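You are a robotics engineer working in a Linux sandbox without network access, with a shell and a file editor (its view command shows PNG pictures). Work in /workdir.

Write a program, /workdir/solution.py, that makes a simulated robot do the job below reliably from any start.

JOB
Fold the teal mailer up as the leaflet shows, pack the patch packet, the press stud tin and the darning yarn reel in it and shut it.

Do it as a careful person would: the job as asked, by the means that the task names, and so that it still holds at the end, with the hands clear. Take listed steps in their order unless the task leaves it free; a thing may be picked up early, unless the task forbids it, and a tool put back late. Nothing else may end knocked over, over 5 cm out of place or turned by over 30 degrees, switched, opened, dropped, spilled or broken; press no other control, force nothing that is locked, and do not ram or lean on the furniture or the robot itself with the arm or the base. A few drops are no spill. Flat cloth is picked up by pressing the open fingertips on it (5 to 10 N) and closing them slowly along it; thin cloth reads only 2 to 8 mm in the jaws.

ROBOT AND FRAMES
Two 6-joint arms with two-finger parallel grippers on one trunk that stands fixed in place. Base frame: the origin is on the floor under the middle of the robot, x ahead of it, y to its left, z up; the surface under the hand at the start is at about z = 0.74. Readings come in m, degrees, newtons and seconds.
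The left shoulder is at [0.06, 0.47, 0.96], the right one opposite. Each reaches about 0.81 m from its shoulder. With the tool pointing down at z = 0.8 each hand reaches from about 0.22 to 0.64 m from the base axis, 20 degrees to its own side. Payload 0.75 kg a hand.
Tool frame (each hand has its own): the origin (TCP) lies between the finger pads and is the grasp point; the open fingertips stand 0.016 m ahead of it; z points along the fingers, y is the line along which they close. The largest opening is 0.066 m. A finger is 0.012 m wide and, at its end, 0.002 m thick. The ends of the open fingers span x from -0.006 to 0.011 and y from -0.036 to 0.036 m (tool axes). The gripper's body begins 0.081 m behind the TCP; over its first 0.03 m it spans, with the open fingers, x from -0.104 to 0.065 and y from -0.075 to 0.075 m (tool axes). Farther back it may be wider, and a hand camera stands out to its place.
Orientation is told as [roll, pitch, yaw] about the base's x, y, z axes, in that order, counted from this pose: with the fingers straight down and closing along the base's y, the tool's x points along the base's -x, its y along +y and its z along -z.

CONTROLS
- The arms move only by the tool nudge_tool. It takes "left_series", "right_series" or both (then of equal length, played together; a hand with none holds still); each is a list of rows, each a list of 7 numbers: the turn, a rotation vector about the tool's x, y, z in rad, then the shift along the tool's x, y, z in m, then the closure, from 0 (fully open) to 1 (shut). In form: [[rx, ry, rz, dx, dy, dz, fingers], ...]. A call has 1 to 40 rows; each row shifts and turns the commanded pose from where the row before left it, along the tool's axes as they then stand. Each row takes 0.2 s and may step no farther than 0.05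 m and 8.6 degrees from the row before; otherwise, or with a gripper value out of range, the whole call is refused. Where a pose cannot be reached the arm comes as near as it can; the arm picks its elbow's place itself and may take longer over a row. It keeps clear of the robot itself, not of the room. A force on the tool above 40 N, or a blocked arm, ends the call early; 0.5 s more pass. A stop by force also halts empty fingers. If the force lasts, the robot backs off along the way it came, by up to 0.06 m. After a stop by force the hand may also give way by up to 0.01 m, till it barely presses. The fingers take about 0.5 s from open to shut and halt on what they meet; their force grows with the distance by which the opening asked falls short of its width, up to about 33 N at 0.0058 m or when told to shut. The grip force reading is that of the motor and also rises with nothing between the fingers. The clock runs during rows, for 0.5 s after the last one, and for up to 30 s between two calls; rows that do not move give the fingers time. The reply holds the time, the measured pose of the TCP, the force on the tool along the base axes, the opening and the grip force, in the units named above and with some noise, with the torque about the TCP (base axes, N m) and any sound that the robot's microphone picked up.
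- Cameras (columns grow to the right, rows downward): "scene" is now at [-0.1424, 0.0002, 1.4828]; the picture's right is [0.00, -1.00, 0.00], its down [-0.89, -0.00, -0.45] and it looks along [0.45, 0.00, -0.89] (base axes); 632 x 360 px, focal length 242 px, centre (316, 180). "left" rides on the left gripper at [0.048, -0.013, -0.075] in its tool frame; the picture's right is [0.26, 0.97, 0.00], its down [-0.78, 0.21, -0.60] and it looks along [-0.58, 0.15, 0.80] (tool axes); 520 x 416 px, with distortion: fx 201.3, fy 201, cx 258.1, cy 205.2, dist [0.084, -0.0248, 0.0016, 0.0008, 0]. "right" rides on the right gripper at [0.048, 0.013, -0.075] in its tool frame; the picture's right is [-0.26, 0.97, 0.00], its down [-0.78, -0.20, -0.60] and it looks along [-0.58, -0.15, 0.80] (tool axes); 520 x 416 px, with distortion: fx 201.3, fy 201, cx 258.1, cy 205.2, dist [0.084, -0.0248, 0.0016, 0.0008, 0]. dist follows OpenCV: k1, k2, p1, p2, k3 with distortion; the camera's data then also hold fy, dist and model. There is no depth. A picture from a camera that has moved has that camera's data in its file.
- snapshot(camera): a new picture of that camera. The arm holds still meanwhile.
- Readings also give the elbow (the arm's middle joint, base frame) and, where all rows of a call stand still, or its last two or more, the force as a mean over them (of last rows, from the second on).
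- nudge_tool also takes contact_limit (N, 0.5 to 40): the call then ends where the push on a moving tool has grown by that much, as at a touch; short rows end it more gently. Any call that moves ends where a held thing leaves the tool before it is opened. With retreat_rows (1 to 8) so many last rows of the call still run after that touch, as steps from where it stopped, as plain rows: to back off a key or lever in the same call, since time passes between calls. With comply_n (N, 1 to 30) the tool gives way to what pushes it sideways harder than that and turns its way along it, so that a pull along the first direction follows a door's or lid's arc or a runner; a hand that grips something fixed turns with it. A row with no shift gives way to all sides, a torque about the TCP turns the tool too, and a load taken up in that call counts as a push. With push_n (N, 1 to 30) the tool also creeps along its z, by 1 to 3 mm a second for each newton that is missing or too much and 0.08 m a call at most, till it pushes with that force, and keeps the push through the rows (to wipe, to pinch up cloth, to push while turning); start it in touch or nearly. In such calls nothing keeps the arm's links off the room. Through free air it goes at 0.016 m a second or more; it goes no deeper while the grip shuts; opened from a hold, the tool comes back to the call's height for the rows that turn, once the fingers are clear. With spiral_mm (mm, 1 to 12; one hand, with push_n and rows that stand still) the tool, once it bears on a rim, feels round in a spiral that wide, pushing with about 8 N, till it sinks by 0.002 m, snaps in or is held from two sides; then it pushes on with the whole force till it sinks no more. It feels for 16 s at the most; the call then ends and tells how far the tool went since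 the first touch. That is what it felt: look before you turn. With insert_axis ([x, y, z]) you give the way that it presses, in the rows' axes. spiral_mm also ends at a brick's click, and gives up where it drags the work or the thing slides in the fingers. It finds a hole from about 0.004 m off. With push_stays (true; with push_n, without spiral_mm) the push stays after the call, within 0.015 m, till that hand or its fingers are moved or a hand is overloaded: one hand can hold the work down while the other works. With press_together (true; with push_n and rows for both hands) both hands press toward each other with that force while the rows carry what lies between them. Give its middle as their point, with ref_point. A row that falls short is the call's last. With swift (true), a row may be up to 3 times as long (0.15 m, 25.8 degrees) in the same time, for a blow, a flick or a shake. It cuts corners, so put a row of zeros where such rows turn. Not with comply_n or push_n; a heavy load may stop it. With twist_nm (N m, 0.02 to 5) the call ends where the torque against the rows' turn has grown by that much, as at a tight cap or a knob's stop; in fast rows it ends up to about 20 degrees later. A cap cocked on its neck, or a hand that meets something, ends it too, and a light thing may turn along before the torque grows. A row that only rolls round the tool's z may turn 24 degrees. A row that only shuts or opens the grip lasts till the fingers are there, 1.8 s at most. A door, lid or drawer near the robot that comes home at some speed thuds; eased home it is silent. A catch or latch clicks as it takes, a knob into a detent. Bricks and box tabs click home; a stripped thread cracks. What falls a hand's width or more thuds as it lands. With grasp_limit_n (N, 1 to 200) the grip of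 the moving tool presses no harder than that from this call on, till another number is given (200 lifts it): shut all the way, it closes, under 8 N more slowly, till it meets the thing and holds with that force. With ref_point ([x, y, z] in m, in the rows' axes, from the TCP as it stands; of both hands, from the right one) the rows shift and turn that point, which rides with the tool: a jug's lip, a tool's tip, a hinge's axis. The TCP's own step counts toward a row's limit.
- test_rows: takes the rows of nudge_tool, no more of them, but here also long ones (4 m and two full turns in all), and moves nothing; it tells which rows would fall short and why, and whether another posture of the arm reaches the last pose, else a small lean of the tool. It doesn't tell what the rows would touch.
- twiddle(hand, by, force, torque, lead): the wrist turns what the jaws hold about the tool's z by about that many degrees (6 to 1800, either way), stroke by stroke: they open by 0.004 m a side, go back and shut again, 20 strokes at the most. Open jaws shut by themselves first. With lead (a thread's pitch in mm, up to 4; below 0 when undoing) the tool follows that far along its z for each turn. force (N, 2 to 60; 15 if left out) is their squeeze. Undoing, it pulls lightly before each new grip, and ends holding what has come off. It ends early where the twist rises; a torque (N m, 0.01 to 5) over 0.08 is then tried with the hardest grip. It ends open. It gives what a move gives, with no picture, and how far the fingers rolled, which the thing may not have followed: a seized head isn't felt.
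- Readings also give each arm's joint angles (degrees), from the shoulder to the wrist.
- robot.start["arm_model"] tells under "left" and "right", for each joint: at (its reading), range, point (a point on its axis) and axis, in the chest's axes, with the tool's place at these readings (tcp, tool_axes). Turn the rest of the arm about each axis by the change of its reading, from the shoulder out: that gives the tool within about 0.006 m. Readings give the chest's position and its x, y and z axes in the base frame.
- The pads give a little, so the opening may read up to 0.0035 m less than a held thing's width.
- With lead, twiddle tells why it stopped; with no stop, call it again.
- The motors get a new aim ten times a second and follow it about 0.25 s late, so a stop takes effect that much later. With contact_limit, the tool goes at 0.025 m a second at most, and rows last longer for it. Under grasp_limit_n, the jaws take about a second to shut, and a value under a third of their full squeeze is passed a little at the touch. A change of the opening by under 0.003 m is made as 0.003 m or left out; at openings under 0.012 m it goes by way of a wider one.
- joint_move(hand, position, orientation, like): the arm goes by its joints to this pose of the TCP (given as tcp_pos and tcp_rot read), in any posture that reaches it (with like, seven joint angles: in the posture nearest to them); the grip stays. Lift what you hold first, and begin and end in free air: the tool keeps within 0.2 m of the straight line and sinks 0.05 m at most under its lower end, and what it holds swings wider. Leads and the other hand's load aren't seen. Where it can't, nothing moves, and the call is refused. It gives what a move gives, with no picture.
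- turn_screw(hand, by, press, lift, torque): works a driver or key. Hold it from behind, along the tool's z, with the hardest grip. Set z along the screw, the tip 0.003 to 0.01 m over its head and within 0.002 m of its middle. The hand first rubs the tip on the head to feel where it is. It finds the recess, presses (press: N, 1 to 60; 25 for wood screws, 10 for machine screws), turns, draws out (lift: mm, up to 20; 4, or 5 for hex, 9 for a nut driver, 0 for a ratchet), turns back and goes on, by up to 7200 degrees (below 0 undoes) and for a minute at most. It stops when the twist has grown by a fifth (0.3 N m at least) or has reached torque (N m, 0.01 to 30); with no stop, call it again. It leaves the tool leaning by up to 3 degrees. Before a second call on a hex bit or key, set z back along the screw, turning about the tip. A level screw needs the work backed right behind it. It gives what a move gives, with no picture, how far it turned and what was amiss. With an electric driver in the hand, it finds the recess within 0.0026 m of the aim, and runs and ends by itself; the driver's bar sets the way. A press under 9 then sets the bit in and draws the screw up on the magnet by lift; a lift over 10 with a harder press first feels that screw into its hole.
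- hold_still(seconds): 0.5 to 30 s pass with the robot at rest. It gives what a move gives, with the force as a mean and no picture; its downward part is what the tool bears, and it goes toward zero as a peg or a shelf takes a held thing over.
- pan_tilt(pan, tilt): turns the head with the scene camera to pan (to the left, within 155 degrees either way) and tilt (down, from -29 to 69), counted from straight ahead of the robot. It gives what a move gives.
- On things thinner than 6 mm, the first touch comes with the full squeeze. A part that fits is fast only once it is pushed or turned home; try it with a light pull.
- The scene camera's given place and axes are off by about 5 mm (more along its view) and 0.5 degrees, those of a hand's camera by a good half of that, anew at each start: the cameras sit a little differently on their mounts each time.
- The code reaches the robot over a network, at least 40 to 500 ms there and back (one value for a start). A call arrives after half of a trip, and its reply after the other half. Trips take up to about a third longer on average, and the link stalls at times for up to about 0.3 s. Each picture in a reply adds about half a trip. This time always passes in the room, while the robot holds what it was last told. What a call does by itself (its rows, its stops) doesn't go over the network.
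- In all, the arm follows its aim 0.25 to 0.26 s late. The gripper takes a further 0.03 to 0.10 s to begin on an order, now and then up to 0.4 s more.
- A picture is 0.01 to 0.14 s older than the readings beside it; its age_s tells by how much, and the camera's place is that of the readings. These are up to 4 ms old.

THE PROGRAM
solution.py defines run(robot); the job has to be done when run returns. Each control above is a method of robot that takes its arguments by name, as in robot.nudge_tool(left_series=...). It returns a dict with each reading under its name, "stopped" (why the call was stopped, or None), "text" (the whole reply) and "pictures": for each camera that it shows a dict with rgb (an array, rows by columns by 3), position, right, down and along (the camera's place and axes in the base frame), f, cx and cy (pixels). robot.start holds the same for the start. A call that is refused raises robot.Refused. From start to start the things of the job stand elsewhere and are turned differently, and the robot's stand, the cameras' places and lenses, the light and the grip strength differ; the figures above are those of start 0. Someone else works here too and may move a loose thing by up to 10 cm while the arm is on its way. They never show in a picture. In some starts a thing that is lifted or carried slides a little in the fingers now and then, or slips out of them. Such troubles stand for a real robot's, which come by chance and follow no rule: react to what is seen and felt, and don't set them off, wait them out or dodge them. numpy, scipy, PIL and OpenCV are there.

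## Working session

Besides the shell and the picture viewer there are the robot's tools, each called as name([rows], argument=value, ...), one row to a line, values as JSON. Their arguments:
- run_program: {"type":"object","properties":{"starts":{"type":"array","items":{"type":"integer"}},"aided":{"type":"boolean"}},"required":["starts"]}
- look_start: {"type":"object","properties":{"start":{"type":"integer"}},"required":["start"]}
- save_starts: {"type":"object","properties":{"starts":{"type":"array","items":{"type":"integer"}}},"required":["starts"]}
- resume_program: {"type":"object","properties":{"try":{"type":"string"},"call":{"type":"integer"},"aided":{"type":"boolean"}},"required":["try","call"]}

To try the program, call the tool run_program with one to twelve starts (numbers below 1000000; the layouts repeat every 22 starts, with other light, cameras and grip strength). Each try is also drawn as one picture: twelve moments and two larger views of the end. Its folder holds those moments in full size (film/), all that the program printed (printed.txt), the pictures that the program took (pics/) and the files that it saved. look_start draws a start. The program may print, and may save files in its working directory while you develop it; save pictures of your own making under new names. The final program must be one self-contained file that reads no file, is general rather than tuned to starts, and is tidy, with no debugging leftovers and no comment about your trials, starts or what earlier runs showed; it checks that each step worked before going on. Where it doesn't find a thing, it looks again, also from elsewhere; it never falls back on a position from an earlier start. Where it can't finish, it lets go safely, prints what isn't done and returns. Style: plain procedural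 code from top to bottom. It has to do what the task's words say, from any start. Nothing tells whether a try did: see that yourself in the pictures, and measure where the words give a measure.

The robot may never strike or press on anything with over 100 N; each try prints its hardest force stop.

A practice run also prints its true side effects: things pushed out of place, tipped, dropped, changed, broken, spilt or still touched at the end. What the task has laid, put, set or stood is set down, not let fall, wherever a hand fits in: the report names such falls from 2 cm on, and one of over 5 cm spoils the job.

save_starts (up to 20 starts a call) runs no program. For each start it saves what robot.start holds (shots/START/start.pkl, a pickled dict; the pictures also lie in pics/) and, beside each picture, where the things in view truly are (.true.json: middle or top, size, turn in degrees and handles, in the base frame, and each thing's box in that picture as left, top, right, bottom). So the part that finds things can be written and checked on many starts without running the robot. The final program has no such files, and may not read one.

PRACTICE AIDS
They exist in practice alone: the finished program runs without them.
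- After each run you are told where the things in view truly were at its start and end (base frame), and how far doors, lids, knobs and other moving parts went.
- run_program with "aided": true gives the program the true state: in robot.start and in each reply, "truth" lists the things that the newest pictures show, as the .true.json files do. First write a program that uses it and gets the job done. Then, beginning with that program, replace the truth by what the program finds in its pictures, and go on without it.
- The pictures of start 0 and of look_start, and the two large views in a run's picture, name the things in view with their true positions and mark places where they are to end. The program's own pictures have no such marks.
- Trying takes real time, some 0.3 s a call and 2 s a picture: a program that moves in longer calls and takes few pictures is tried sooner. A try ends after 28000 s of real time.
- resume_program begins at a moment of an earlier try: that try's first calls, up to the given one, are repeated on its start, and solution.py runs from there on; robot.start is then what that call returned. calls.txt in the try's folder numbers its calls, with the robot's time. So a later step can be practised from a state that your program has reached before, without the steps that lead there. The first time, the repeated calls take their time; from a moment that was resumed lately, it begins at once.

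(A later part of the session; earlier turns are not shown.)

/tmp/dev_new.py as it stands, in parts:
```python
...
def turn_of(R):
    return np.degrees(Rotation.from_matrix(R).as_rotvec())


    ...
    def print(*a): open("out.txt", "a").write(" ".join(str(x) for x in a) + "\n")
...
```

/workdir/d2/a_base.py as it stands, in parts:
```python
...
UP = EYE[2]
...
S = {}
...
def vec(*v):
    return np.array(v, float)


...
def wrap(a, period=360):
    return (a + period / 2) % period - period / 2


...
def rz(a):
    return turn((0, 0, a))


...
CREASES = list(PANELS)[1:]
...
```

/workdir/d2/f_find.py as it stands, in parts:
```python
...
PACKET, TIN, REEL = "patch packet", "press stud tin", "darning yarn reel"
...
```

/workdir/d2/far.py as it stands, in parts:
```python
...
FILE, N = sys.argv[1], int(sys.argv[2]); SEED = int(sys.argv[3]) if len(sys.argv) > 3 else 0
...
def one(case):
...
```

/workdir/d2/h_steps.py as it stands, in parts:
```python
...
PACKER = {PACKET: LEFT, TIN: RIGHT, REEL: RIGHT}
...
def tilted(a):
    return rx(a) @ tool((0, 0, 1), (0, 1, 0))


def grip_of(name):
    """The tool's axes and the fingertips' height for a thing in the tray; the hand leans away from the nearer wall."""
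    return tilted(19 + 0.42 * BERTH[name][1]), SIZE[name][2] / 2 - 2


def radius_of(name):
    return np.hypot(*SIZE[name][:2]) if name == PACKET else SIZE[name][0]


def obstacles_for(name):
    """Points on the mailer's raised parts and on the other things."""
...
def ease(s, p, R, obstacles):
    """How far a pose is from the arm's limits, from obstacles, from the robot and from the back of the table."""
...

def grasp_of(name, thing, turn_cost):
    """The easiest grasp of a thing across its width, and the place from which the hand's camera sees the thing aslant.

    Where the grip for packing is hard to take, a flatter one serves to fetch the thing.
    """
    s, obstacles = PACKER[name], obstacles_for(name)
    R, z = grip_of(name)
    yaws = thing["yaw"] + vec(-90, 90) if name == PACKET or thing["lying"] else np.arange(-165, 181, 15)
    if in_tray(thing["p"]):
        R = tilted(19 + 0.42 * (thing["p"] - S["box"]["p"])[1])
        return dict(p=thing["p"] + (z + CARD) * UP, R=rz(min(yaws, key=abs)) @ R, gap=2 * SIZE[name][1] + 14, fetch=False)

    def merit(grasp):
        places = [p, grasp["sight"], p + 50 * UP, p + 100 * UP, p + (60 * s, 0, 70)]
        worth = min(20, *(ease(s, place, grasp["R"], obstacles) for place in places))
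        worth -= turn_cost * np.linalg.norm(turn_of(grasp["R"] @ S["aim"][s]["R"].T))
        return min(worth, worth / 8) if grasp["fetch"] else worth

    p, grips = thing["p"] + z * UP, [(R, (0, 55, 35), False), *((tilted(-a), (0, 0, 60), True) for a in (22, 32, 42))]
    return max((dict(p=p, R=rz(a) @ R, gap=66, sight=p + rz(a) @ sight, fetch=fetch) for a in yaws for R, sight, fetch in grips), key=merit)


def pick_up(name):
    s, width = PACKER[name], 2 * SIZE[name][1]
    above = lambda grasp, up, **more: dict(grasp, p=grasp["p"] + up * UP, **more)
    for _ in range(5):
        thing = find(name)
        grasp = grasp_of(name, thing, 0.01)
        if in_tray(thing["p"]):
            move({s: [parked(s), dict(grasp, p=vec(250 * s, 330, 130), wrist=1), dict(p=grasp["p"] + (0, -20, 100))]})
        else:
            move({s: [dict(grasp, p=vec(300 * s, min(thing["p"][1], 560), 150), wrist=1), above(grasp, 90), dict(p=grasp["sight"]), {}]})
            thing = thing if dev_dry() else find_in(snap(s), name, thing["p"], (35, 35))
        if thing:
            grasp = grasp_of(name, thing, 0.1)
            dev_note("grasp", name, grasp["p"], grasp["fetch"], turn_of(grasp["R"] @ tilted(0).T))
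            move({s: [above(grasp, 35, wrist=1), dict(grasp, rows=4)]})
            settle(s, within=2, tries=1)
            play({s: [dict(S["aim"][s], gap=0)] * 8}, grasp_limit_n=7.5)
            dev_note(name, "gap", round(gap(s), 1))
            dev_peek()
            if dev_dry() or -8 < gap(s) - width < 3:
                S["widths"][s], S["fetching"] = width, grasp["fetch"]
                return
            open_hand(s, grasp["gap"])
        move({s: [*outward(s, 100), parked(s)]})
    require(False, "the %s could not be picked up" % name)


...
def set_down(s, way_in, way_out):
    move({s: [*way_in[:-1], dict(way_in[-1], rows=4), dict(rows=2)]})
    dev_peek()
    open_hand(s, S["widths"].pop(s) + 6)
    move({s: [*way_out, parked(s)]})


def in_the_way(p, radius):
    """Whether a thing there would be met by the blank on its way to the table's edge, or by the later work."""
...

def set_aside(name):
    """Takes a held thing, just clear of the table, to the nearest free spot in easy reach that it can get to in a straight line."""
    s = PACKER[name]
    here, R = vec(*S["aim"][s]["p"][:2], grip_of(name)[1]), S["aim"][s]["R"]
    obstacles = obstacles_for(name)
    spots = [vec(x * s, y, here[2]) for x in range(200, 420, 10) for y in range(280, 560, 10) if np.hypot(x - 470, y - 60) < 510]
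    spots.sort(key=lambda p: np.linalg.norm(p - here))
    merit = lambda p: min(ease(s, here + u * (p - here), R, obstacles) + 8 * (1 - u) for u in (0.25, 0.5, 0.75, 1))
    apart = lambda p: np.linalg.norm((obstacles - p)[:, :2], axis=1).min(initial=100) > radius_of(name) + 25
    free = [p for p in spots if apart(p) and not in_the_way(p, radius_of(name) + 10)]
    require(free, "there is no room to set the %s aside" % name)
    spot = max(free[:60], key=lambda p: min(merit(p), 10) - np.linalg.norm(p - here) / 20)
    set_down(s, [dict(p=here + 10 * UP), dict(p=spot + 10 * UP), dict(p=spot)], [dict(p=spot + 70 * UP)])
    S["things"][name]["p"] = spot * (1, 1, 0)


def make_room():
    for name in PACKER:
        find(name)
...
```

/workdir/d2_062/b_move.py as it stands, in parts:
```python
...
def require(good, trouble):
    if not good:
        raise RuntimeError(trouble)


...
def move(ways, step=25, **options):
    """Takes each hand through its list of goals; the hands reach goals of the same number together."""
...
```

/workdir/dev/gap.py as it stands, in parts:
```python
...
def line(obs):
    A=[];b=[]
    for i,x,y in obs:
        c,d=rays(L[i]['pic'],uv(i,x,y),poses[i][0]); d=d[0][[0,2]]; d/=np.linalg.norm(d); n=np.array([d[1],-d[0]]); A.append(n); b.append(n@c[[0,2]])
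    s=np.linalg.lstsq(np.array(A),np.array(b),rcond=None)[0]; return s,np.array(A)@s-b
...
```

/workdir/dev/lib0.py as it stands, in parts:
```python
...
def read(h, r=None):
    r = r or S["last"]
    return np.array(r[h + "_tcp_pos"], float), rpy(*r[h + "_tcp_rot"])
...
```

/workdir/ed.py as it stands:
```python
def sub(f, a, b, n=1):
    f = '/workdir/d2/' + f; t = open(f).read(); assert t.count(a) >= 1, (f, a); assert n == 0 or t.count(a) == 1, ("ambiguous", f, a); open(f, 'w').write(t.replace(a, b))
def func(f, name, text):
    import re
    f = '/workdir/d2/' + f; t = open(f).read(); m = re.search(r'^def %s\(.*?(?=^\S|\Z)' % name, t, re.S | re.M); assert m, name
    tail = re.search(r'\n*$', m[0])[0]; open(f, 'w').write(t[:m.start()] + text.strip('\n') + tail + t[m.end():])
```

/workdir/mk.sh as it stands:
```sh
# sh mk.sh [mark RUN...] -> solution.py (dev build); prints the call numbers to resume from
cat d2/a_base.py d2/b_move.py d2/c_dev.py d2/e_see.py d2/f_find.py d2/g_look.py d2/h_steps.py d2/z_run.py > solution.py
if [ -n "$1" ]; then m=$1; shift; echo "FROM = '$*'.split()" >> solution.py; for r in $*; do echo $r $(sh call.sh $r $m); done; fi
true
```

```bash
cd /workdir && cat d2/a_base.py d2/b_move.py
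```

```text
"""Folds the teal mailer, packs the three things in it and shuts it.

The hands first survey the flat blank, which calibrates the arms and cameras. From then on a model of the
mailer's panels is fitted to pictures between the moves, and every move is planned on that model.
"""
import re

import cv2
import numpy as np
from scipy.optimize import least_squares
from scipy.spatial.transform import Rotation

# All lengths are in mm and all angles in degrees, in the table frame: X to the robot's right,
# Y ahead, Z up from the table top. A hand or a side is -1 (left) or +1 (right).
LEFT, RIGHT, SCENE = -1, 1, 0
HAND = {LEFT: "left", RIGHT: "right"}
TO_TABLE = np.array([[0.0, -1, 0], [1, 0, 0], [0, 0, 1]])
TABLE_Z = 740.0
TABLE_EDGE, TABLE_BACK = 223.0, 690.0
EYE = np.eye(3)
UP = EYE[2]
DOWNWARD = np.diag([-1.0, 1, -1])
NO_PUSH = np.zeros(3)

# What is known so far: the last reply, the arms' aims and errors, the mailer's shape, the grips and the things.
S = {}


# ---------------------------------------------------------------- small geometry

def vec(*v):
    return np.array(v, float)


def unit(v):
    return np.asarray(v, float) / np.linalg.norm(v)


def cos(a):
    return np.cos(np.radians(a))


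def sin(a):
    return np.sin(np.radians(a))


def wrap(a, period=360):
    return (a + period / 2) % period - period / 2


def turn(v):
    return cv2.Rodrigues(np.radians(np.asarray(v, float)))[0]


def turn_of(R):
    return np.degrees(Rotation.from_matrix(R).as_rotvec())


def rx(a):
    return turn((a, 0, 0))


def ry(a):
    return turn((0, a, 0))


def rz(a):
    return turn((0, 0, a))


def tool(wrist, camera):
    """Tool axes from the direction tip -> wrist and the side that the camera is on."""
    z = -unit(wrist)
    x = unit(vec(*camera) - z * (z @ camera))
    return np.column_stack([x, np.cross(z, x), z])


def to_table(p):
    return TO_TABLE @ (1000 * np.asarray(p, float)) - TABLE_Z * UP


# ---------------------------------------------------------------- the arms

TIP = 16.0
WRIST = 216.0
UPPER_ARM = vec(59.5, 0, 300)
FOREARM = 300.0
JOINT_LOW = vec(-172, -101, 5, -170, -101, -170)
JOINT_HIGH = vec(172, 67, 175, 170, 122, 170)
JOINT_STIFFNESS = vec(100, 265, 227, 25, 70, 10)
JOINT_FRICTION = vec(0.17, 0.38, 0.36, 0.19, 0.23, 0.22)
FRICTION_PER_NM = vec(0, 0.106, 0.058, 0.05, 0.05, 0)
SAG_PER_NM = vec(0, 0.161, 0.106, 0.37, 0.147, 0)


def shoulder(s):
    return vec(470 * s, 60, 220)


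def chain(s, q):
    """Fingertip pose, and the point and axis of each joint."""
    R1 = rz(90 + s * q[0]) @ ry(q[1])
    R2 = R1 @ ry(q[2])
    R3 = R2 @ rz(s * q[3])
    R = R3 @ ry(q[4]) @ rz(s * q[5])
    base = shoulder(s)
    elbow = base + R1 @ UPPER_ARM
    wrist = elbow + FOREARM * R2[:, 2]
    points = np.array([base, base, elbow, wrist, wrist, wrist])
    axes = np.array([s * UP, R1[:, 1], R1[:, 1], s * R2[:, 2], R3[:, 1], s * R[:, 2]])
    return wrist + WRIST * R[:, 2], R, points, axes


def fk(s, q):
    return chain(s, q)[:2]


def postures(s, p, R):
    """Both wrist postures that put the fingertips at a pose."""
    w = p - WRIST * R[:, 2] - shoulder(s)
    upper = np.linalg.norm(UPPER_ARM)
    kink = np.degrees(np.arctan2(UPPER_ARM[0], UPPER_ARM[2]))
    e = np.arccos(np.clip((w @ w - upper ** 2 - FOREARM ** 2) / (2 * upper * FOREARM), -1, 1))
    lean = np.arctan2(np.hypot(w[0], w[1]), w[2]) - np.arctan2(FOREARM * np.sin(e), upper + FOREARM * np.cos(e))
    heading = np.degrees(np.arctan2(-w[0], w[1]))
    q1, q2 = np.degrees(lean) - kink, np.degrees(e) + kink
    M = (rz(90 + heading) @ ry(q1 + q2)).T @ R
    a, b, c = np.degrees([np.arctan2(M[1, 2], M[0, 2]), np.arccos(np.clip(M[2, 2], -1, 1)), np.arctan2(M[2, 1], -M[2, 0])])
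    return [vec(s * heading, q1, q2, s * a, b, s * c), vec(s * heading, q1, q2, wrap(s * a + 180), -b, wrap(s * c + 180))]


def ik(s, p, R, near):
    """The joints for a pose that follow on from those given."""
    return min((near + wrap(q - near) for q in postures(s, p, R)), key=lambda q: abs(q - near).sum())


def lead(s, q, rising, push):
    """How far the joints' command has to lie beyond q to make up for their friction, the arm's weight and a push."""
    p, R, points, axes = chain(s, q)
    torques = lambda at, force, joints: np.cross(axes, at - points) @ force * (np.arange(6) < joints) / 1000
    weight = (torques(0.25 * points[0] + 0.75 * points[2], -7.7 * UP, 2) + torques((points[2] + points[3]) / 2, -7.3 * UP, 3)
              + torques(points[3] + 100 * R[:, 2], -9.4 * UP, 6))
    friction = JOINT_FRICTION + FRICTION_PER_NM * abs(weight)
    return (2 * rising - 1) * friction - SAG_PER_NM * weight + np.degrees(torques(p, push, 6) / JOINT_STIFFNESS)


# ---------------------------------------------------------------- the mailer

CARD = 2.8
MID = CARD / 2


def make_panels():
    """Name -> parent, a point on the crease, its axis and the outline, all on the flat blank."""
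    panels = {
        "base": (None, None, None, [(-93.3, -54), (93.3, -54), (93.3, 54), (-93.3, 54)]),
        "front": ("base", (0, -54), (-1, 0), [(-90, -111.5), (-11.3, -111.5), (-7.8, -103.5), (0, -100.2), (7.8, -103.5),
                                              (11.3, -111.5), (90, -111.5), (90, -54), (-90, -54)]),
        "back": ("base", (0, 54), (1, 0), [(-90, 54), (90, 54), (90, 111.8), (-90, 111.8)]),
        "lid": ("back", (0, 111.8), (1, 0), [(-82.5, 111.8), (82.5, 111.8), (82.5, 216.4), (-82.5, 216.4)]),
        "tuck": ("lid", (0, 216.4), (1, 0), [(-76.9, 216.4), (76.9, 216.4), (76.9, 250), (72.2, 259.7), (65.7, 264.9), (57, 267.5),
                                             (-57, 267.5), (-65.7, 264.9), (-72.2, 259.7), (-76.9, 250)]),
    }
    paired = [
        ("front ear", "front", [(90, -109.4), (113, -108.4), (139.3, -94), (139.3, -57.3), (90, -57.3)]),
        ("back ear", "back", [(90, 57.3), (139.3, 57.3), (139.3, 94), (113, 108.4), (90, 109.4)]),
        ("wing", "lid", [(82.5, 113.5), (100, 121), (109, 128.5), (118.7, 140), (130.3, 159), (130.3, 193), (82.5, 208.4)]),
        ("outer", "base", [(93.3, -55.1), (151.4, -55.1), (151.4, 55.1), (93.3, 55.1)]),
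        ("top", "outer", [(151.4, -51.2), (158.1, -51.2), (158.1, 51.2), (151.4, 51.2)]),
        ("inner", "top", [(158.1, -51.1), (213.7, -47.9), (213.7, 47.9), (158.1, 51.1)]),
    ]
    for name, parent, outline in paired:
        for s in (LEFT, RIGHT):
            mirrored = [(s * x, y) for x, y in outline][::s]
            panels[side(s, name)] = (parent if parent in panels else side(s, parent), (s * outline[0][0], 0), (0, -s), mirrored)
    return panels


def side(s, name):
    return HAND[s] + " " + name


PANELS = make_panels()
CREASES = list(PANELS)[1:]


def frames(box):
    """For each panel, the motion that takes it from the flat blank to where it is."""
    out = {"base": (box["p"], box["R"])}
    for name in CREASES:
        parent, point, axis, _ = PANELS[name]
        point, R = vec(*point, MID), turn(box[name] * vec(*axis, 0))
        p0, R0 = out[parent]
        out[name] = (p0 + R0 @ (point - R @ point), R0 @ R)
    return out


def flat_box(x, y, yaw=0):
    return dict({name: 0.0 for name in CREASES}, p=vec(x, y, 0), R=rz(yaw))


def tipped(box, point, rotation, shift=(0, 0, 0)):
    """The box turned about one of its points by a rotation vector in its own axes, then shifted."""
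    R = box["R"] @ turn(rotation)
    return dict(box, R=R, p=box["p"] + (box["R"] - R) @ vec(*point) + shift)


# ---------------------------------------------------------------- moving

def require(good, trouble):
    if not good:
        raise RuntimeError(trouble)


def joints_read(s):
    return np.delete(np.array(S["reply"][HAND[s] + "_joint angles"], float), 2)


def pose_read(s):
    roll, pitch, yaw = S["reply"][HAND[s] + "_tcp_rot"]
    R = TO_TABLE @ rz(yaw) @ ry(pitch) @ rx(roll) @ DOWNWARD
    return to_table(S["reply"][HAND[s] + "_tcp_pos"]) + TIP * R[:, 2], R


def motor_joints(s):
    return ik(s, *pose_read(s), joints_read(s))


def gap(s):
    return 1000 * S["reply"][HAND[s] + "_finger_gap"]


def true_pose(s, q):
    """Where the fingertips truly are at these readings. An arm errs in its joints' zeros and its shoulder's pose."""
    zeros, shift, tilt = np.split(S["arm"][s], (6, 9))
    p, R = fk(s, q + zeros)
    return shoulder(s) + shift + turn(tilt) @ (p - shoulder(s)), turn(tilt) @ R


def joints_for(s, p, R, near):
    zeros, shift, tilt = np.split(S["arm"][s], (6, 9))
    return ik(s, shoulder(s) + (p - shoulder(s) - shift) @ turn(tilt), turn(tilt).T @ R, near + zeros) - zeros


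def tip_pose(s):
    return true_pose(s, motor_joints(s))


def take_over(s):
    """Goes on from where the hand is; a joint move to that place makes the robot's commanded pose known."""
    q, (p, R) = motor_joints(s), tip_pose(s)
    S["aim"][s] = dict(S["aim"].get(s, dict(gap=min(gap(s), 66.0))), p=p, R=R, push=NO_PUSH)
    S["joints"][s], S["heading"][s], S["trim"][s] = q, np.full(6, 0.5), np.zeros(6)
    p, R = S["command"][s] = fk(s, q + lead(s, q, 0.5, NO_PUSH))
    position = (p - TIP * R[:, 2] + TABLE_Z * UP) @ TO_TABLE / 1000
    orientation = Rotation.from_matrix(TO_TABLE.T @ R @ DOWNWARD).as_euler("xyz", degrees=True)
    try:
        S["reply"] = S["robot"].joint_move(hand=HAND[s], position=position.tolist(), orientation=orientation.tolist(),
                                           like=S["reply"][HAND[s] + "_joint angles"])
        dev_after()
    except S["robot"].Refused as e:
        dev_note("REFUSED", e)
        S["command"][s] = pose_read(s)


def begin(robot):
    S.update(robot=robot, reply=robot.start, command={}, joints={}, aim={}, heading={}, trim={}, hold={}, heard="", things={},
             arm={s: np.zeros(12) for s in HAND}, mount={s: np.zeros(6) for s in (*HAND, SCENE)},
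             doubt=dict.fromkeys(CREASES, 0.5), widths={})


def row_to(s, aim):
    """The row that takes the true fingertips to an aim, allowing for the joints' errors, friction and give."""
    q = joints_for(s, aim["p"], aim["R"], S["joints"][s])
    S["trim"][s] = S["trim"][s] * np.exp(-abs(q - S["joints"][s]).max() / 15)
    S["heading"][s] = rising = np.clip(S["heading"][s] + (q - S["joints"][s]) / 0.15, 0, 1)
    S["joints"][s], S["aim"][s] = q, aim
    p, R = fk(s, q + lead(s, q, rising, aim["push"]) + S["trim"][s])
    p0, R0 = S["command"][s]
    tcp = p0 - TIP * R0[:, 2]
    shift, spin = R0.T @ (p - TIP * R[:, 2] - tcp), turn_of(R0.T @ R)
    shift *= min(1, 49.5 / (np.linalg.norm(shift) + 1e-9))
    spin *= min(1, 8.5 / (np.linalg.norm(spin) + 1e-9))
    R = R0 @ turn(spin)
    S["command"][s] = (tcp + R0 @ shift + TIP * R[:, 2], R)
    return [float(v) for v in (*np.radians(spin), *(shift / 1000), np.clip(1 - aim["gap"] / 66, 0, 1))]


def play(tracks, **options):
    """Runs a list of aims for each hand, one aim a row."""
    count, done = max(len(track) for track in tracks.values()), 0
    while done < count:
        rows = range(done, min(done + 40, count))
        series = {HAND[s] + "_series": [row_to(s, track[min(i, len(track) - 1)]) for i in rows] for s, track in tracks.items()}
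        S["reply"] = reply = S["robot"].nudge_tool(**series, **options)
        S["heard"] += reply["text"]
        dev_after()
        if reply["stopped"] or "out of reach" in reply["text"]:
            short = max(np.linalg.norm(tip_pose(s)[0] - S["aim"][s]["p"]) for s in tracks)
            for s in tracks:
                take_over(s)
            require("left the tool" in reply["text"] if reply["stopped"] else short < 15, "a move was cut short")
        check_grips()
        done += int(re.search(r"stopped in row (\d+)", reply["text"])[1]) if reply["stopped"] else len(rows)


def check_grips():
    for s, width in S["widths"].items():
        require(gap(s) > 0.4 * width, "the %s hand lost its grip" % HAND[s])


def wait(seconds):
    S["reply"] = S["robot"].hold_still(seconds=seconds)
    check_grips()


def settle(*hands, within=1.5, tries=3):
    """Trims the command until the fingertips are at their aim."""
    for _ in range(tries):
        off = [s for s in hands if np.linalg.norm(tip_pose(s)[0] - S["aim"][s]["p"]) > within]
        if not off:
            return
        for s in off:
            q = motor_joints(s)
            missing = S["joints"][s] - q
            onward = (missing > 0) == (S["heading"][s] > 0.5)
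            S["trim"][s] = S["trim"][s] + np.where(onward, missing, 0)
            S["joints"][s] = np.where(onward, S["joints"][s], q)
        play({s: [S["aim"][s]] * 2 for s in off})


def between(s, a, b, q, count):
    """Aims from a to b: a straight line for the tips; where b names a wrist posture, the turn goes by the joints."""
    spin = turn_of(a["R"].T @ b["R"])
    q = ik(s, a["p"], a["R"], q)
    goal = ik(s, b["p"], b["R"], q)
    wide = "wrist" in b
    if wide:
        goal = postures(s, b["p"], b["R"])[b["wrist"] < 0]
    steps = np.arange(1, count + 1) / count
    turns = [fk(s, q + (goal - q) * u)[1] if wide else a["R"] @ turn(spin * u) for u in steps]
    return [dict({k: a[k] + (b[k] - a[k]) * u for k in ("p", "gap", "push")}, R=R) for u, R in zip(steps, turns)], goal


def move(ways, step=25, **options):
    """Takes each hand through its list of goals; the hands reach goals of the same number together."""
    tracks = {s: [] for s in ways}
    last = {s: (S["aim"][s], S["joints"][s]) for s in ways}
    for i in range(max(len(way) for way in ways.values())):
        goals = {s: dict(last[s][0], **(way[i] if i < len(way) else {})) for s, way in ways.items()}
        count = 1
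        for s, goal in goals.items():
            aim, q = last[s]
            probe = [aim] + between(s, aim, goal, q, 6)[0]
            swing = 6 * max(np.linalg.norm(turn_of(a["R"].T @ b["R"])) for a, b in zip(probe, probe[1:]))
            travel = max(np.linalg.norm(goal["p"] - aim["p"]), 2 * abs(goal["gap"] - aim["gap"]))
            count = max(count, goal.pop("rows", 1), int(np.ceil(max(travel / step, swing / 7.5))))
        for s, goal in goals.items():
            aims, q = between(s, last[s][0], goal, last[s][1], count)
            tracks[s] += aims
            last[s] = (aims[-1], q)
    dev_check(tracks, None)
    play(tracks, **options)


def on(panel, point, R=None, box=None, **more):
    """A goal given on the flat blank, riding with a panel."""
    p0, R0 = frames(box or S["box"])[panel]
    return dict(more, p=p0 + R0 @ vec(*point), **({} if R is None else {"R": R0 @ R}))


def backed(goal, distance, **more):
    return dict(goal, p=goal["p"] - distance * goal["R"][:, 2], **more)


def follow(*boxes, step=18, swing=6, push=None):
    """Takes the mailer through the given shapes and places; the hands that hold it ride with their panels."""
    tracks, shapes = {s: [] for s in S["hold"]}, []
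    for b in boxes:
        a = S["box"]
        spin = turn_of(a["R"].T @ b["R"])
        blend = lambda u: dict({k: a[k] + (b[k] - a[k]) * u for k in ["p"] + CREASES}, R=a["R"] @ turn(spin * u))
        count = 1
        for hold in S["hold"].values():
            probe = [on(*hold, box=blend(u)) for u in np.linspace(0, 1, 5)]
            for g, h in zip(probe, probe[1:]):
                count = max(count, 4 * np.linalg.norm(h["p"] - g["p"]) / step, 4 * np.linalg.norm(turn_of(g["R"].T @ h["R"])) / swing)
        count = int(np.ceil(count))
        for i in range(1, count + 1):
            shapes.append(blend(i / count))
            for s, hold in S["hold"].items():
                tracks[s].append(dict(S["aim"][s], **on(*hold, box=shapes[-1]), push=vec(*(push or {}).get(s, (0, 0, 0)))))
        S["box"] = b
    dev_check(tracks, shapes)
    try:
        play(tracks)
    except RuntimeError:
        misfit = lambda box: sum(np.linalg.norm(on(*hold, box=box)["p"] - tip_pose(s)[0]) for s, hold in S["hold"].items())
        S["box"] = min(shapes, key=misfit)
        raise


def shaped(**angles):
    return dict(S["box"], **angles)
```

```bash
cd /workdir && cat ed.py && cat > /tmp/e1.py <<'EOF'
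exec(open('/workdir/ed.py').read())
H='d2/h_steps.py'
sub(H, '''def grasp_of(name, thing, turn_cost):''', '''def grasp_of(name, thing, may_fetch, turn_cost):''')
sub(H, '''    Where the grip for packing is hard to take, a flatter one serves to fetch the thing.
''', '''    Where the grip for packing is hard to take, one with the camera underneath serves to fetch the thing.
''')
sub(H, '''    p, grips = thing["p"] + z * UP, [(R, (0, 55, 35), False), *((tilted(-a), (0, 0, 60), True) for a in (22, 32, 42))]
    return max((dict(p=p, R=rz(a) @ R, gap=66, sight=p + rz(a) @ sight, fetch=fetch) for a in yaws for R, sight, fetch in grips), key=merit)
''', '''    p, grips = thing["p"] + z * UP, [(R, (0, 55, 35), False)] + [(tilted(-a), (0, 0, 60), True) for a in (22, 32, 42) if may_fetch]
    grasps = [dict(p=p, R=rz(a) @ R, gap=66, sight=p + rz(a) @ sight, fetch=fetch) for a in yaws for R, sight, fetch in grips]
    return max(grasps, key=merit)
''')
sub(H, 'def pick_up(name):', 'def pick_up(name, may_fetch=True):')
sub(H, 'grasp_of(name, thing, 0.01)', 'grasp_of(name, thing, may_fetch, 0.01)')
sub(H, 'grasp_of(name, thing, 0.1)', 'grasp_of(name, thing, grasp["fetch"], 0.1)')
sub(H, '''            move({s: [dict(grasp, p=vec(300 * s, min(thing["p"][1], 560), 150), wrist=1), above(grasp, 90), dict(p=grasp["sight"]), {}]})
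''', '''            beside = dict(grasp, p=vec(300 * s, min(thing["p"][1], 560), 150), wrist=1)
            move({s: [beside, above(grasp, 90), dict(p=grasp["sight"]), {}]})
''')
sub(H, '''        pick_up(name)
    require(not S["fetching"], "the %s lies awkwardly" % name)
''', '''        pick_up(name, may_fetch=False)
''')
func(H, 'set_aside', '''def set_aside(name):
    """Takes a held thing, just clear of the table, to the nearest free spot in easy reach that it can get to in a straight line.

    A long thing that had to be fetched is turned on the way, so that it lies as it will in the tray.
    """
    s, thing, obstacles = PACKER[name], S["things"][name], obstacles_for(name)
    here, R = vec(*S["aim"][s]["p"][:2], grip_of(name)[1]), S["aim"][s]["R"]
    spin = wrap(90 - thing["yaw"], 180) if S["fetching"] and (name == PACKET or thing["lying"]) else 0
    spots = [vec(x * s, y, here[2]) for x in range(200, 420, 10) for y in range(280, 560, 10) if np.hypot(x - 470, y - 60) < 510]
    spots.sort(key=lambda p: np.linalg.norm(p - here))
    merit = lambda p: min(ease(s, here + u * (p - here), rz(u * spin) @ R, obstacles) + 8 * (1 - u) for u in (0.25, 0.5, 0.75, 1))
    apart = lambda p: np.linalg.norm((obstacles - p)[:, :2], axis=1).min(initial=100) > radius_of(name) + 25
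    free = [p for p in spots if apart(p) and not in_the_way(p, radius_of(name) + 10)]
    require(free, "there is no room to set the %s aside" % name)
    spot = max(free[:60], key=lambda p: min(merit(p), 10) - np.linalg.norm(p - here) / 20)
    set_down(s, [dict(p=here + 10 * UP), dict(p=spot + 10 * UP, R=rz(spin) @ R), dict(p=spot)], [dict(p=spot + 70 * UP)])
    thing.update(p=spot * (1, 1, 0), yaw=thing["yaw"] + spin)
''')
sub('d2/a_base.py' if 'doubt=dict.fromkeys(CREASES, 0.5), widths={})' in open('d2/a_base.py').read() else 'd2/b_move.py', 'doubt=dict.fromkeys(CREASES, 0.5), widths={})', 'doubt=dict.fromkeys(CREASES, 0.5), widths={}, fetching=False)')
EOF
python3 /tmp/e1.py && cat d2/g_look.py | sed -n 60,122p && sed -n 95,135p d2/f_find.py
```

```text
def sub(f, a, b, n=1):
    f = '/workdir/d2/' + f; t = open(f).read(); assert t.count(a) >= 1, (f, a); assert n == 0 or t.count(a) == 1, ("ambiguous", f, a); open(f, 'w').write(t.replace(a, b))
def func(f, name, text):
    import re
    f = '/workdir/d2/' + f; t = open(f).read(); m = re.search(r'^def %s\(.*?(?=^\S|\Z)' % name, t, re.S | re.M); assert m, name
    tail = re.search(r'\n*$', m[0])[0]; open(f, 'w').write(t[:m.start()] + text.strip('\n') + tail + t[m.end():])Traceback (most recent call last):
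  File "/tmp/e1.py", line 3, in <module>
    sub(H, '''def grasp_of(name, thing, turn_cost):''', '''def grasp_of(name, thing, may_fetch, turn_cost):''')
    ~~~^^^^^^^^^^^^^^^^^^^^^^^^^^^^^^^^^^^^^^^^^^^^^^^^^^^^^^^^^^^^^^^^^^^^^^^^^^^^^^^^^^^^^^^^^^^^^^^^^^^^^^^^
  File "<string>", line 2, in sub
FileNotFoundError: [Errno 2] No such file or directory: '/workdir/d2/d2/h_steps.py'
```

```bash
cd /workdir && sh mk.sh && cp solution.py /tmp/dev_new.py && cp final_062.py solution.py; time OMP_NUM_THREADS=1 python3 d2/far.py /tmp/dev_new.py 600
```

```text
17 patch  [-114.  512.] 54 d575 t58 {'box': -10}
7 patch  [-185.  446.] 70 d479 t27 {'q4': -2, 'raised the patch packet lies awkwardly': -1}
13 patch  [-157.  269.] 66 d376 t53 {'joint': -5}
3 patch  [-144.  458.] 63 d514 t32 {'joint': -82, 'q4': -5, 'jump': -27, 'box': -5, 'raised the patch packet lies awkwardly': -1}
13 patch  [-193.  391.] 66 d431 t29 {'joint': -5, 'q4': -5, 'jump': -11, 'raised the patch packet lies awkwardly': -1}
3 patch  [-157.  478.] 63 d521 t55 {'joint': -125, 'q4': -5, 'jump': -27, 'box': -12}
10 patch  [-225.  540.] 76 d538 t25 {'raised the patch packet lies awkwardly': -1}
3 patch  [-176.  450.] 63 d488 t25 {'raised the patch packet lies awkwardly': -1}
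3 patch  [-188.  402.] 63 d443 t25 {'raised the patch packet lies awkwardly': -1}
10 patch  [-264.  531.] 76 d513 t24 {'raised the patch packet lies awkwardly': -1}
13 patch  [-211.  277.] 66 d337 t52 {'joint': -5}
13 patch  [-207.  266.] 66 d333 t52 {'joint': -5}
17 patch  [-95. 518.] 54 d591 t58 {'box': -7}
3 darnin [140. 512.] -11 d559 t32 {'joint': -3}
3 patch  [-172.  504.] 63 d534 t25 {'box': -5, 'raised the patch packet lies awkwardly': -1}
10 darnin [151. 504.] 28 d546 t32 {'joint': -3}
17 patch  [-126.  496.] 54 d555 t57 {'box': -17}
10 patch  [-295.  582.] 76 d550 t25 {'raised the patch packet lies awkwardly': -1}
4 patch  [-182.  379.] 71 d430 t52 {'q4': -2}
17 patch  [-140.  486.] 54 d539 t57 {'box': -13}
13 patch  [-190.  382.] 66 d426 t29 {'joint': -5, 'q4': -5, 'jump': -6, 'raised the patch packet lies awkwardly': -1}
3 patch  [-217.  395.] 63 d419 t30 {'box': -1}
3 patch  [-226.  562.] 63 d558 t25 {'raised the patch packet lies awkwardly': -1}
23 of 600 bad; long: 10
real	2m40.775s
user	5m11.520s
sys	0m0.549s
```

```bash
cd /workdir && sed -i "s#H='d2/h_steps.py'#H='h_steps.py'#; s#^sub('d2/a_base.py' if .* else 'd2/b_move.py', #sub('b_move.py', #" /tmp/e1.py && python3 /tmp/e1.py && sed -n 60,122p d2/g_look.py && sed -n 95,135p d2/f_find.py && sh mk.sh && cp solution.py /tmp/dev_new.py; cp final_062.py solution.py; time OMP_NUM_THREADS=1 python3 d2/far.py /tmp/dev_new.py 600
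```

```text
def yaw_of(box):
    return np.degrees(np.arctan2(box["R"][1, 0], box["R"][0, 0]))


def look(*hands, others=()):
    """Updates the mailer's place and creases from the scene camera and these hands'. others: what else it may be like."""
    if dev_dry(): return
    views = [snap(s) for s in (SCENE, *hands)]
    box, doubt = likeliest(views, others, S["box"]), (5, 5, 5, 4, 4, 4)
    if box["p"][2] < 3.5:
        box, doubt = levelled(box), (5, 5, 0.5, 0.5, 0.5, 3)
    if box["p"][2] < 3.5 and not S["hold"]:
        guess, *shapes = (locate(views[0], levelled(shape)) for shape in (S["box"], *others))
        moved = likeliest(views, shapes, guess)
        if likeness(views, moved) > 1.06 * likeness(views, box):
            box = moved
    holds = [(hold, tip_pose(s), vec(3, 3, 1, 2, 2, 3)) for s, hold in S["hold"].items()]
    slack = [np.repeat((0.5, 0.03) if view["s"] == SCENE else (0.7, 0.15), 3) for view in views]
    dev_before(box, doubt, holds)
    S["box"], sigma, support = fit_box(views, box, [*doubt, *(S["doubt"][name] for name in CREASES)], slack, holds)
    dev_looked(views, sigma, support)
    for s in S["hold"]:
        note_hold(s)
    return views


def as_held(box):
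    """The box, in its shape, where a hand holds it, or else on the table."""
    if not S["hold"]:
        return levelled(box)
    s, hold = next(iter(S["hold"].items()))
    held, (p, R) = on(*hold, box=box), tip_pose(s)
    spin = R @ held["R"].T
    return dict(box, p=p + spin @ (box["p"] - held["p"]), R=spin @ box["R"])


def look_afresh(creases):
    """Finds where the mailer has got to and how far these creases have sprung back."""
    for name in creases:
        S["box"], S["doubt"][name] = as_held(S["box"]), 6
        look(LEFT, RIGHT, others=[as_held(shaped(**{name: a})) for a in range(0, 96, 8)])


def note_hold(s):
    """Notes how far the card has slid and turned between the fingers of a hand."""
    panel, _, axes = S["hold"][s]
    p0, R0 = frames(S["box"])[panel]
    p, R = tip_pose(s)
    S["hold"][s] = (panel, vec(*((p - p0) @ R0)[:2], MID), rz(turn_of(R0.T @ R @ axes.T)[2]) @ axes)


def find(name):
    """Seeks a thing all over the table: with the scene camera, then with a hand's from several places."""
    if dev_dry(): return S["things"].setdefault(name, dict(p={PACKET: vec(-274, 523, 0), TIN: vec(311, 378, 0), REEL: vec(221, 505, 0)}[name], yaw=18, lying=False))
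    thing, s = find_in(snap(SCENE), name, vec(0, 440, 0), (480, 220)), PACKER[name]
    for x, y in ((50, 330), (20, 360), (340, 300), (340, 440), (260, 500)):
        if thing is None:
            move({s: [dict(parked(s), p=vec(x * s, y, 170), gap=66), {}]})
            thing = find_in(snap(s), name, vec((x - 40) * s, y + 50, 0), (150, 130))
    require(thing, "the %s is not in sight" % name)
    S["things"][name] = thing
    return thing
        elif name == TIN:
            parts = [(r < width, "red" if depth < 9 else "grey"), (r < (0 if depth else 21.3), "cream")]
        else:
            end = (along > 12) & (along <= 15)
            parts = [((r < 15) & (along < 15), "yarn"), (end & (r < width), "shade" if lying else "flange"), (end & (r < 2.6), "hole")]
        for where, colour in parts:
            picture[where] = TINT[colour] * TINT_WEIGHT
    return picture


def match(view, tint, name, lying, centre, reach, step, yaws):
    """The score, place and turn of the best likeness to a thing within reach of a centre."""
    top = centre + SIZE[name][2] * UP
    X, Y = np.meshgrid(*(np.arange(-r - 56, r + 57, step) for r in reach))
    points = top + np.stack([X, Y, 0 * X], -1)
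    patch = cv2.remap(tint, project(view, points).astype(np.float32), None, cv2.INTER_LINEAR)
    below = view["c"][1] + (points[..., 1] - view["c"][1]) * view["c"][2] / max(view["c"][2] - top[2], 30)
    patch[(below < TABLE_EDGE + 8) | (below > TABLE_BACK)] = 0
    ray = view["c"] - top
    tries = []
    for yaw in yaws if name == PACKET or lying else [0]:
        picture = portrait(name, lying, yaw, ray[:2] / max(ray[2], 30), step)
        window = cv2.dilate(picture.any(2).astype(np.float32), np.ones((2 * int(6 / step) + 1,) * 2))
        picture = cv2.GaussianBlur(picture, (0, 0), 0.9 * np.linalg.norm(ray) / view["f"][0] / step)
        energy = (picture ** 2).sum()
        there = np.maximum(cv2.matchTemplate((patch ** 2).sum(2), window, cv2.TM_CCORR), 0)
        _, score, _, at = cv2.minMaxLoc(cv2.matchTemplate(patch, picture, cv2.TM_CCORR) / np.sqrt(energy * (there + 0.1 * energy)))
        tries.append((score, centre + vec(*(step * vec(*at) - reach), 0), yaw))
    return max(tries, key=lambda t: t[0])


def find_in(view, name, centre, reach):
    """A thing's place and turn in a view, and whether it lies on its side; None if it is not there."""
    tint, tries = tints(view), []
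    for lying in (False, True) if name == REEL else (False,):
        _, p, yaw = match(view, tint, name, lying, centre, reach, 2, np.arange(0, 360, 15))
        score, p, yaw = match(view, tint, name, lying, p, (10, 10), 1, yaw + np.arange(-12, 13, 2))
        dev_note("find", name, view["s"], round(score, 2), p, yaw, lying)
        tries.append((score - 0.03 * lying, dict(p=p, yaw=wrap(yaw, 180), lying=lying)))
    score, thing = max(tries, key=lambda t: t[0])
    return thing if score > LEAST_SCORE[name] - 0.12 * (max(reach) < 50) else None
17 patch  [-114.  512.] 54 d575 t48 {'box': -10}
7 patch  [-185.  446.] 70 d479 t48 {'q4': -2}
3 patch  [-144.  458.] 63 d514 t49 {'q4': -5, 'jump': -27, 'box': -5}
13 patch  [-193.  391.] 66 d431 t49 {'q4': -4, 'jump': -11}
3 patch  [-157.  478.] 63 d521 t47 {'box': -12}
13 patch  [-211.  277.] 66 d337 t53 {'joint': -1}
17 patch  [-95. 518.] 54 d591 t49 {'box': -7}
3 darnin [140. 512.] -11 d559 t32 {'joint': -3}
3 patch  [-172.  504.] 63 d534 t47 {'box': -5}
10 darnin [151. 504.] 28 d546 t32 {'joint': -3}
17 patch  [-126.  496.] 54 d555 t49 {'box': -17}
17 patch  [-140.  486.] 54 d539 t48 {'box': -13}
13 patch  [-190.  382.] 66 d426 t49 {'q4': -3, 'jump': -6}
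3 patch  [-217.  395.] 63 d419 t30 {'box': -1}
14 of 600 bad; long: 0
real	1m59.824s
user	3m51.804s
sys	0m0.502s
```

```bash
cd /workdir && cat > d2/far1.py <<'EOF'
# python3 d2/far1.py FILE layout name X Y yaw : traces one dry case
import sys
ARGS = sys.argv[2:]; sys.argv = [sys.argv[0], sys.argv[1], "0"]
src0 = open('/workdir/d2/far.py').read().split("rng = np.random")[0]; exec(src0)
_check = dev_check
def dev_check(tracks, shapes):
    S["worst"] = {}; _check(tracks, shapes)
    for s, t in tracks.items():
        print("  to", t[-1]["p"].round(), "turn", turn_of(t[-1]["R"] @ tilted(0).T).round(), "wrist dir", (-t[-1]["R"][:, 2]).round(2), len(t), {k: round(v) for k, v in S["worst"].items() if v < 4})
for i in range(0, len(ARGS), 5):
    n, name, x, y, yaw = ARGS[i:i + 5]; name = [k for k in PACKER if k.startswith(name)][0]
    print(ARGS[i:i + 5]); one((int(n), name, vec(float(x), float(y), 0), float(yaw)))
EOF
python3 d2/far1.py /tmp/dev_new.py 3 patch -144 458 63  13 patch -193 391 66  17 patch -126 496 54 3 patch -157 478 63 2>&1 | grep -v "^ *$" | head -90
```

```text
['3', 'patch', '-144', '458', '63']
  to [-300.  330.  240.] turn [-11.  -4. 143.] wrist dir [-0.1  0.   1. ] 8 {}
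  to [300. 330. 240.] turn [ -11.    4. -143.] wrist dir [ 0.1 -0.   1. ] 8 {}
  to [-144.  458.   67.] turn [-13. -55. 144.] wrist dir [-0.3 -0.6  0.7] 17 {'q4': -5, 'jump': -26, 'box': -5}
  to [-144.  458.    7.] turn [-13. -55. 144.] wrist dir [-0.3 -0.6  0.7] 5 {'box': -2}
  to [-260.  520.    7.] turn [ -0. -65. 168.] wrist dir [-0.  -0.7  0.7] 13 {}
  to [-300.  330.  240.] turn [-11.  -4. 143.] wrist dir [-0.1  0.   1. ] 19 {}
  to [-260.  575.   42.] turn [22.  0.  0.] wrist dir [-0.  -0.4  0.9] 29 {}
  to [-260.  520.    7.] turn [22. -0. -0.] wrist dir [-0.  -0.4  0.9] 7 {}
  to [-190.  352.   82.] turn [22. -0.  0.] wrist dir [-0.  -0.4  0.9] 16 {}
  to [-41. 378.  10.] turn [22. -0.  0.] wrist dir [-0.  -0.4  0.9] 16 {}
  to [-300.  330.  240.] turn [-11.  -4. 143.] wrist dir [-0.1  0.   1. ] 37 {}
['13', 'patch', '-193', '391', '66']
  to [-300.  330.  240.] turn [-11.  -4. 143.] wrist dir [-0.1  0.   1. ] 8 {}
  to [300. 330. 240.] turn [ -11.    4. -143.] wrist dir [ 0.1 -0.   1. ] 8 {}
  to [-193.  391.   67.] turn [-12. -56. 147.] wrist dir [-0.3 -0.6  0.7] 19 {'q4': -4, 'jump': -11}
  to [-193.  391.    7.] turn [-12. -56. 147.] wrist dir [-0.3 -0.6  0.7] 5 {}
  to [-250.  520.    7.] turn [ -0. -65. 168.] wrist dir [-0.  -0.7  0.7] 13 {}
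  to [-300.  330.  240.] turn [-11.  -4. 143.] wrist dir [-0.1  0.   1. ] 18 {}
  to [-250.  575.   42.] turn [22.  0.  0.] wrist dir [-0.  -0.4  0.9] 29 {}
  to [-250.  520.    7.] turn [22. -0.  0.] wrist dir [-0.  -0.4  0.9] 7 {}
  to [-190.  352.   82.] turn [22. -0.  0.] wrist dir [-0.  -0.4  0.9] 16 {}
  to [-41. 378.  10.] turn [22. -0.  0.] wrist dir [-0.  -0.4  0.9] 16 {}
  to [-300.  330.  240.] turn [-11.  -4. 143.] wrist dir [-0.1  0.   1. ] 37 {}
['17', 'patch', '-126', '496', '54']
  to [-300.  330.  240.] turn [-11.  -4. 143.] wrist dir [-0.1  0.   1. ] 8 {}
  to [300. 330. 240.] turn [ -11.    4. -143.] wrist dir [ 0.1 -0.   1. ] 8 {}
  to [-126.  496.   67.] turn [ -9. -28. 142.] wrist dir [-0.2 -0.3  0.9] 19 {'box': -9}
  to [-126.  496.    7.] turn [ -9. -28. 142.] wrist dir [-0.2 -0.3  0.9] 5 {'box': -16}
  to [-340.  550.    7.] turn [ -0. -34. 177.] wrist dir [-0.  -0.4  0.9] 16 {'box': -16}
  to [-300.  330.  240.] turn [-11.  -4. 143.] wrist dir [-0.1  0.   1. ] 15 {}
  to [-340.  605.   42.] turn [22. -0.  0.] wrist dir [-0.  -0.4  0.9] 29 {}
  to [-340.  550.    7.] turn [22.  0. -0.] wrist dir [ 0.  -0.4  0.9] 7 {}
  to [-190.  352.   82.] turn [22. -0.  0.] wrist dir [-0.  -0.4  0.9] 17 {}
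  to [-41. 378.  10.] turn [22. -0.  0.] wrist dir [-0.  -0.4  0.9] 16 {}
  to [-300.  330.  240.] turn [-11.  -4. 143.] wrist dir [-0.1  0.   1. ] 37 {}
['3', 'patch', '-157', '478', '63']
  to [-300.  330.  240.] turn [-11.  -4. 143.] wrist dir [-0.1  0.   1. ] 8 {}
  to [300. 330. 240.] turn [ -11.    4. -143.] wrist dir [ 0.1 -0.   1. ] 8 {}
  to [-157.  478.   67.] turn [-10. -42. 148.] wrist dir [-0.2 -0.5  0.8] 17 {'box': -12}
  to [-157.  478.    7.] turn [-10. -42. 148.] wrist dir [-0.2 -0.5  0.8] 5 {'q4': 1, 'box': -12}
  to [-260.  520.    7.] turn [  -0.   50. -173.] wrist dir [ 0.  -0.5  0.8] 12 {'q4': 2, 'box': -5}
  to [-300.  330.  240.] turn [-11.  -4. 143.] wrist dir [-0.1  0.   1. ] 14 {}
  to [-260.  575.   42.] turn [22.  0.  0.] wrist dir [-0.  -0.4  0.9] 29 {}
  to [-260.  520.    7.] turn [22. -0. -0.] wrist dir [-0.  -0.4  0.9] 7 {}
  to [-190.  352.   82.] turn [22. -0.  0.] wrist dir [-0.  -0.4  0.9] 16 {}
  to [-41. 378.  10.] turn [22. -0.  0.] wrist dir [-0.  -0.4  0.9] 16 {}
  to [-300.  330.  240.] turn [-11.  -4. 143.] wrist dir [-0.1  0.   1. ] 37 {}
```

```bash
cd /workdir && sed 's/for a in (22, 32, 42) if may_fetch/for a in (20, 32) if may_fetch/' /tmp/dev_new.py > /tmp/dev_b.py && time OMP_NUM_THREADS=1 python3 d2/far.py /tmp/dev_b.py 600
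```

```text
17 patch  [-114.  512.] 54 d575 t48 {'box': -7}
3 patch  [-144.  458.] 63 d514 t63 {'joint': -21, 'box': -15}
3 patch  [-157.  478.] 63 d521 t47 {'box': -12}
17 patch  [-95. 518.] 54 d591 t49 {'box': -5}
3 darnin [140. 512.] -11 d559 t32 {'joint': -3}
3 patch  [-172.  504.] 63 d534 t47 {'box': -5}
10 darnin [151. 504.] 28 d546 t32 {'joint': -3}
17 patch  [-126.  496.] 54 d555 t49 {'box': -17}
17 patch  [-140.  486.] 54 d539 t48 {'box': -13}
9 of 600 bad; long: 1
real	2m3.540s
user	3m50.552s
sys	0m0.520s
```

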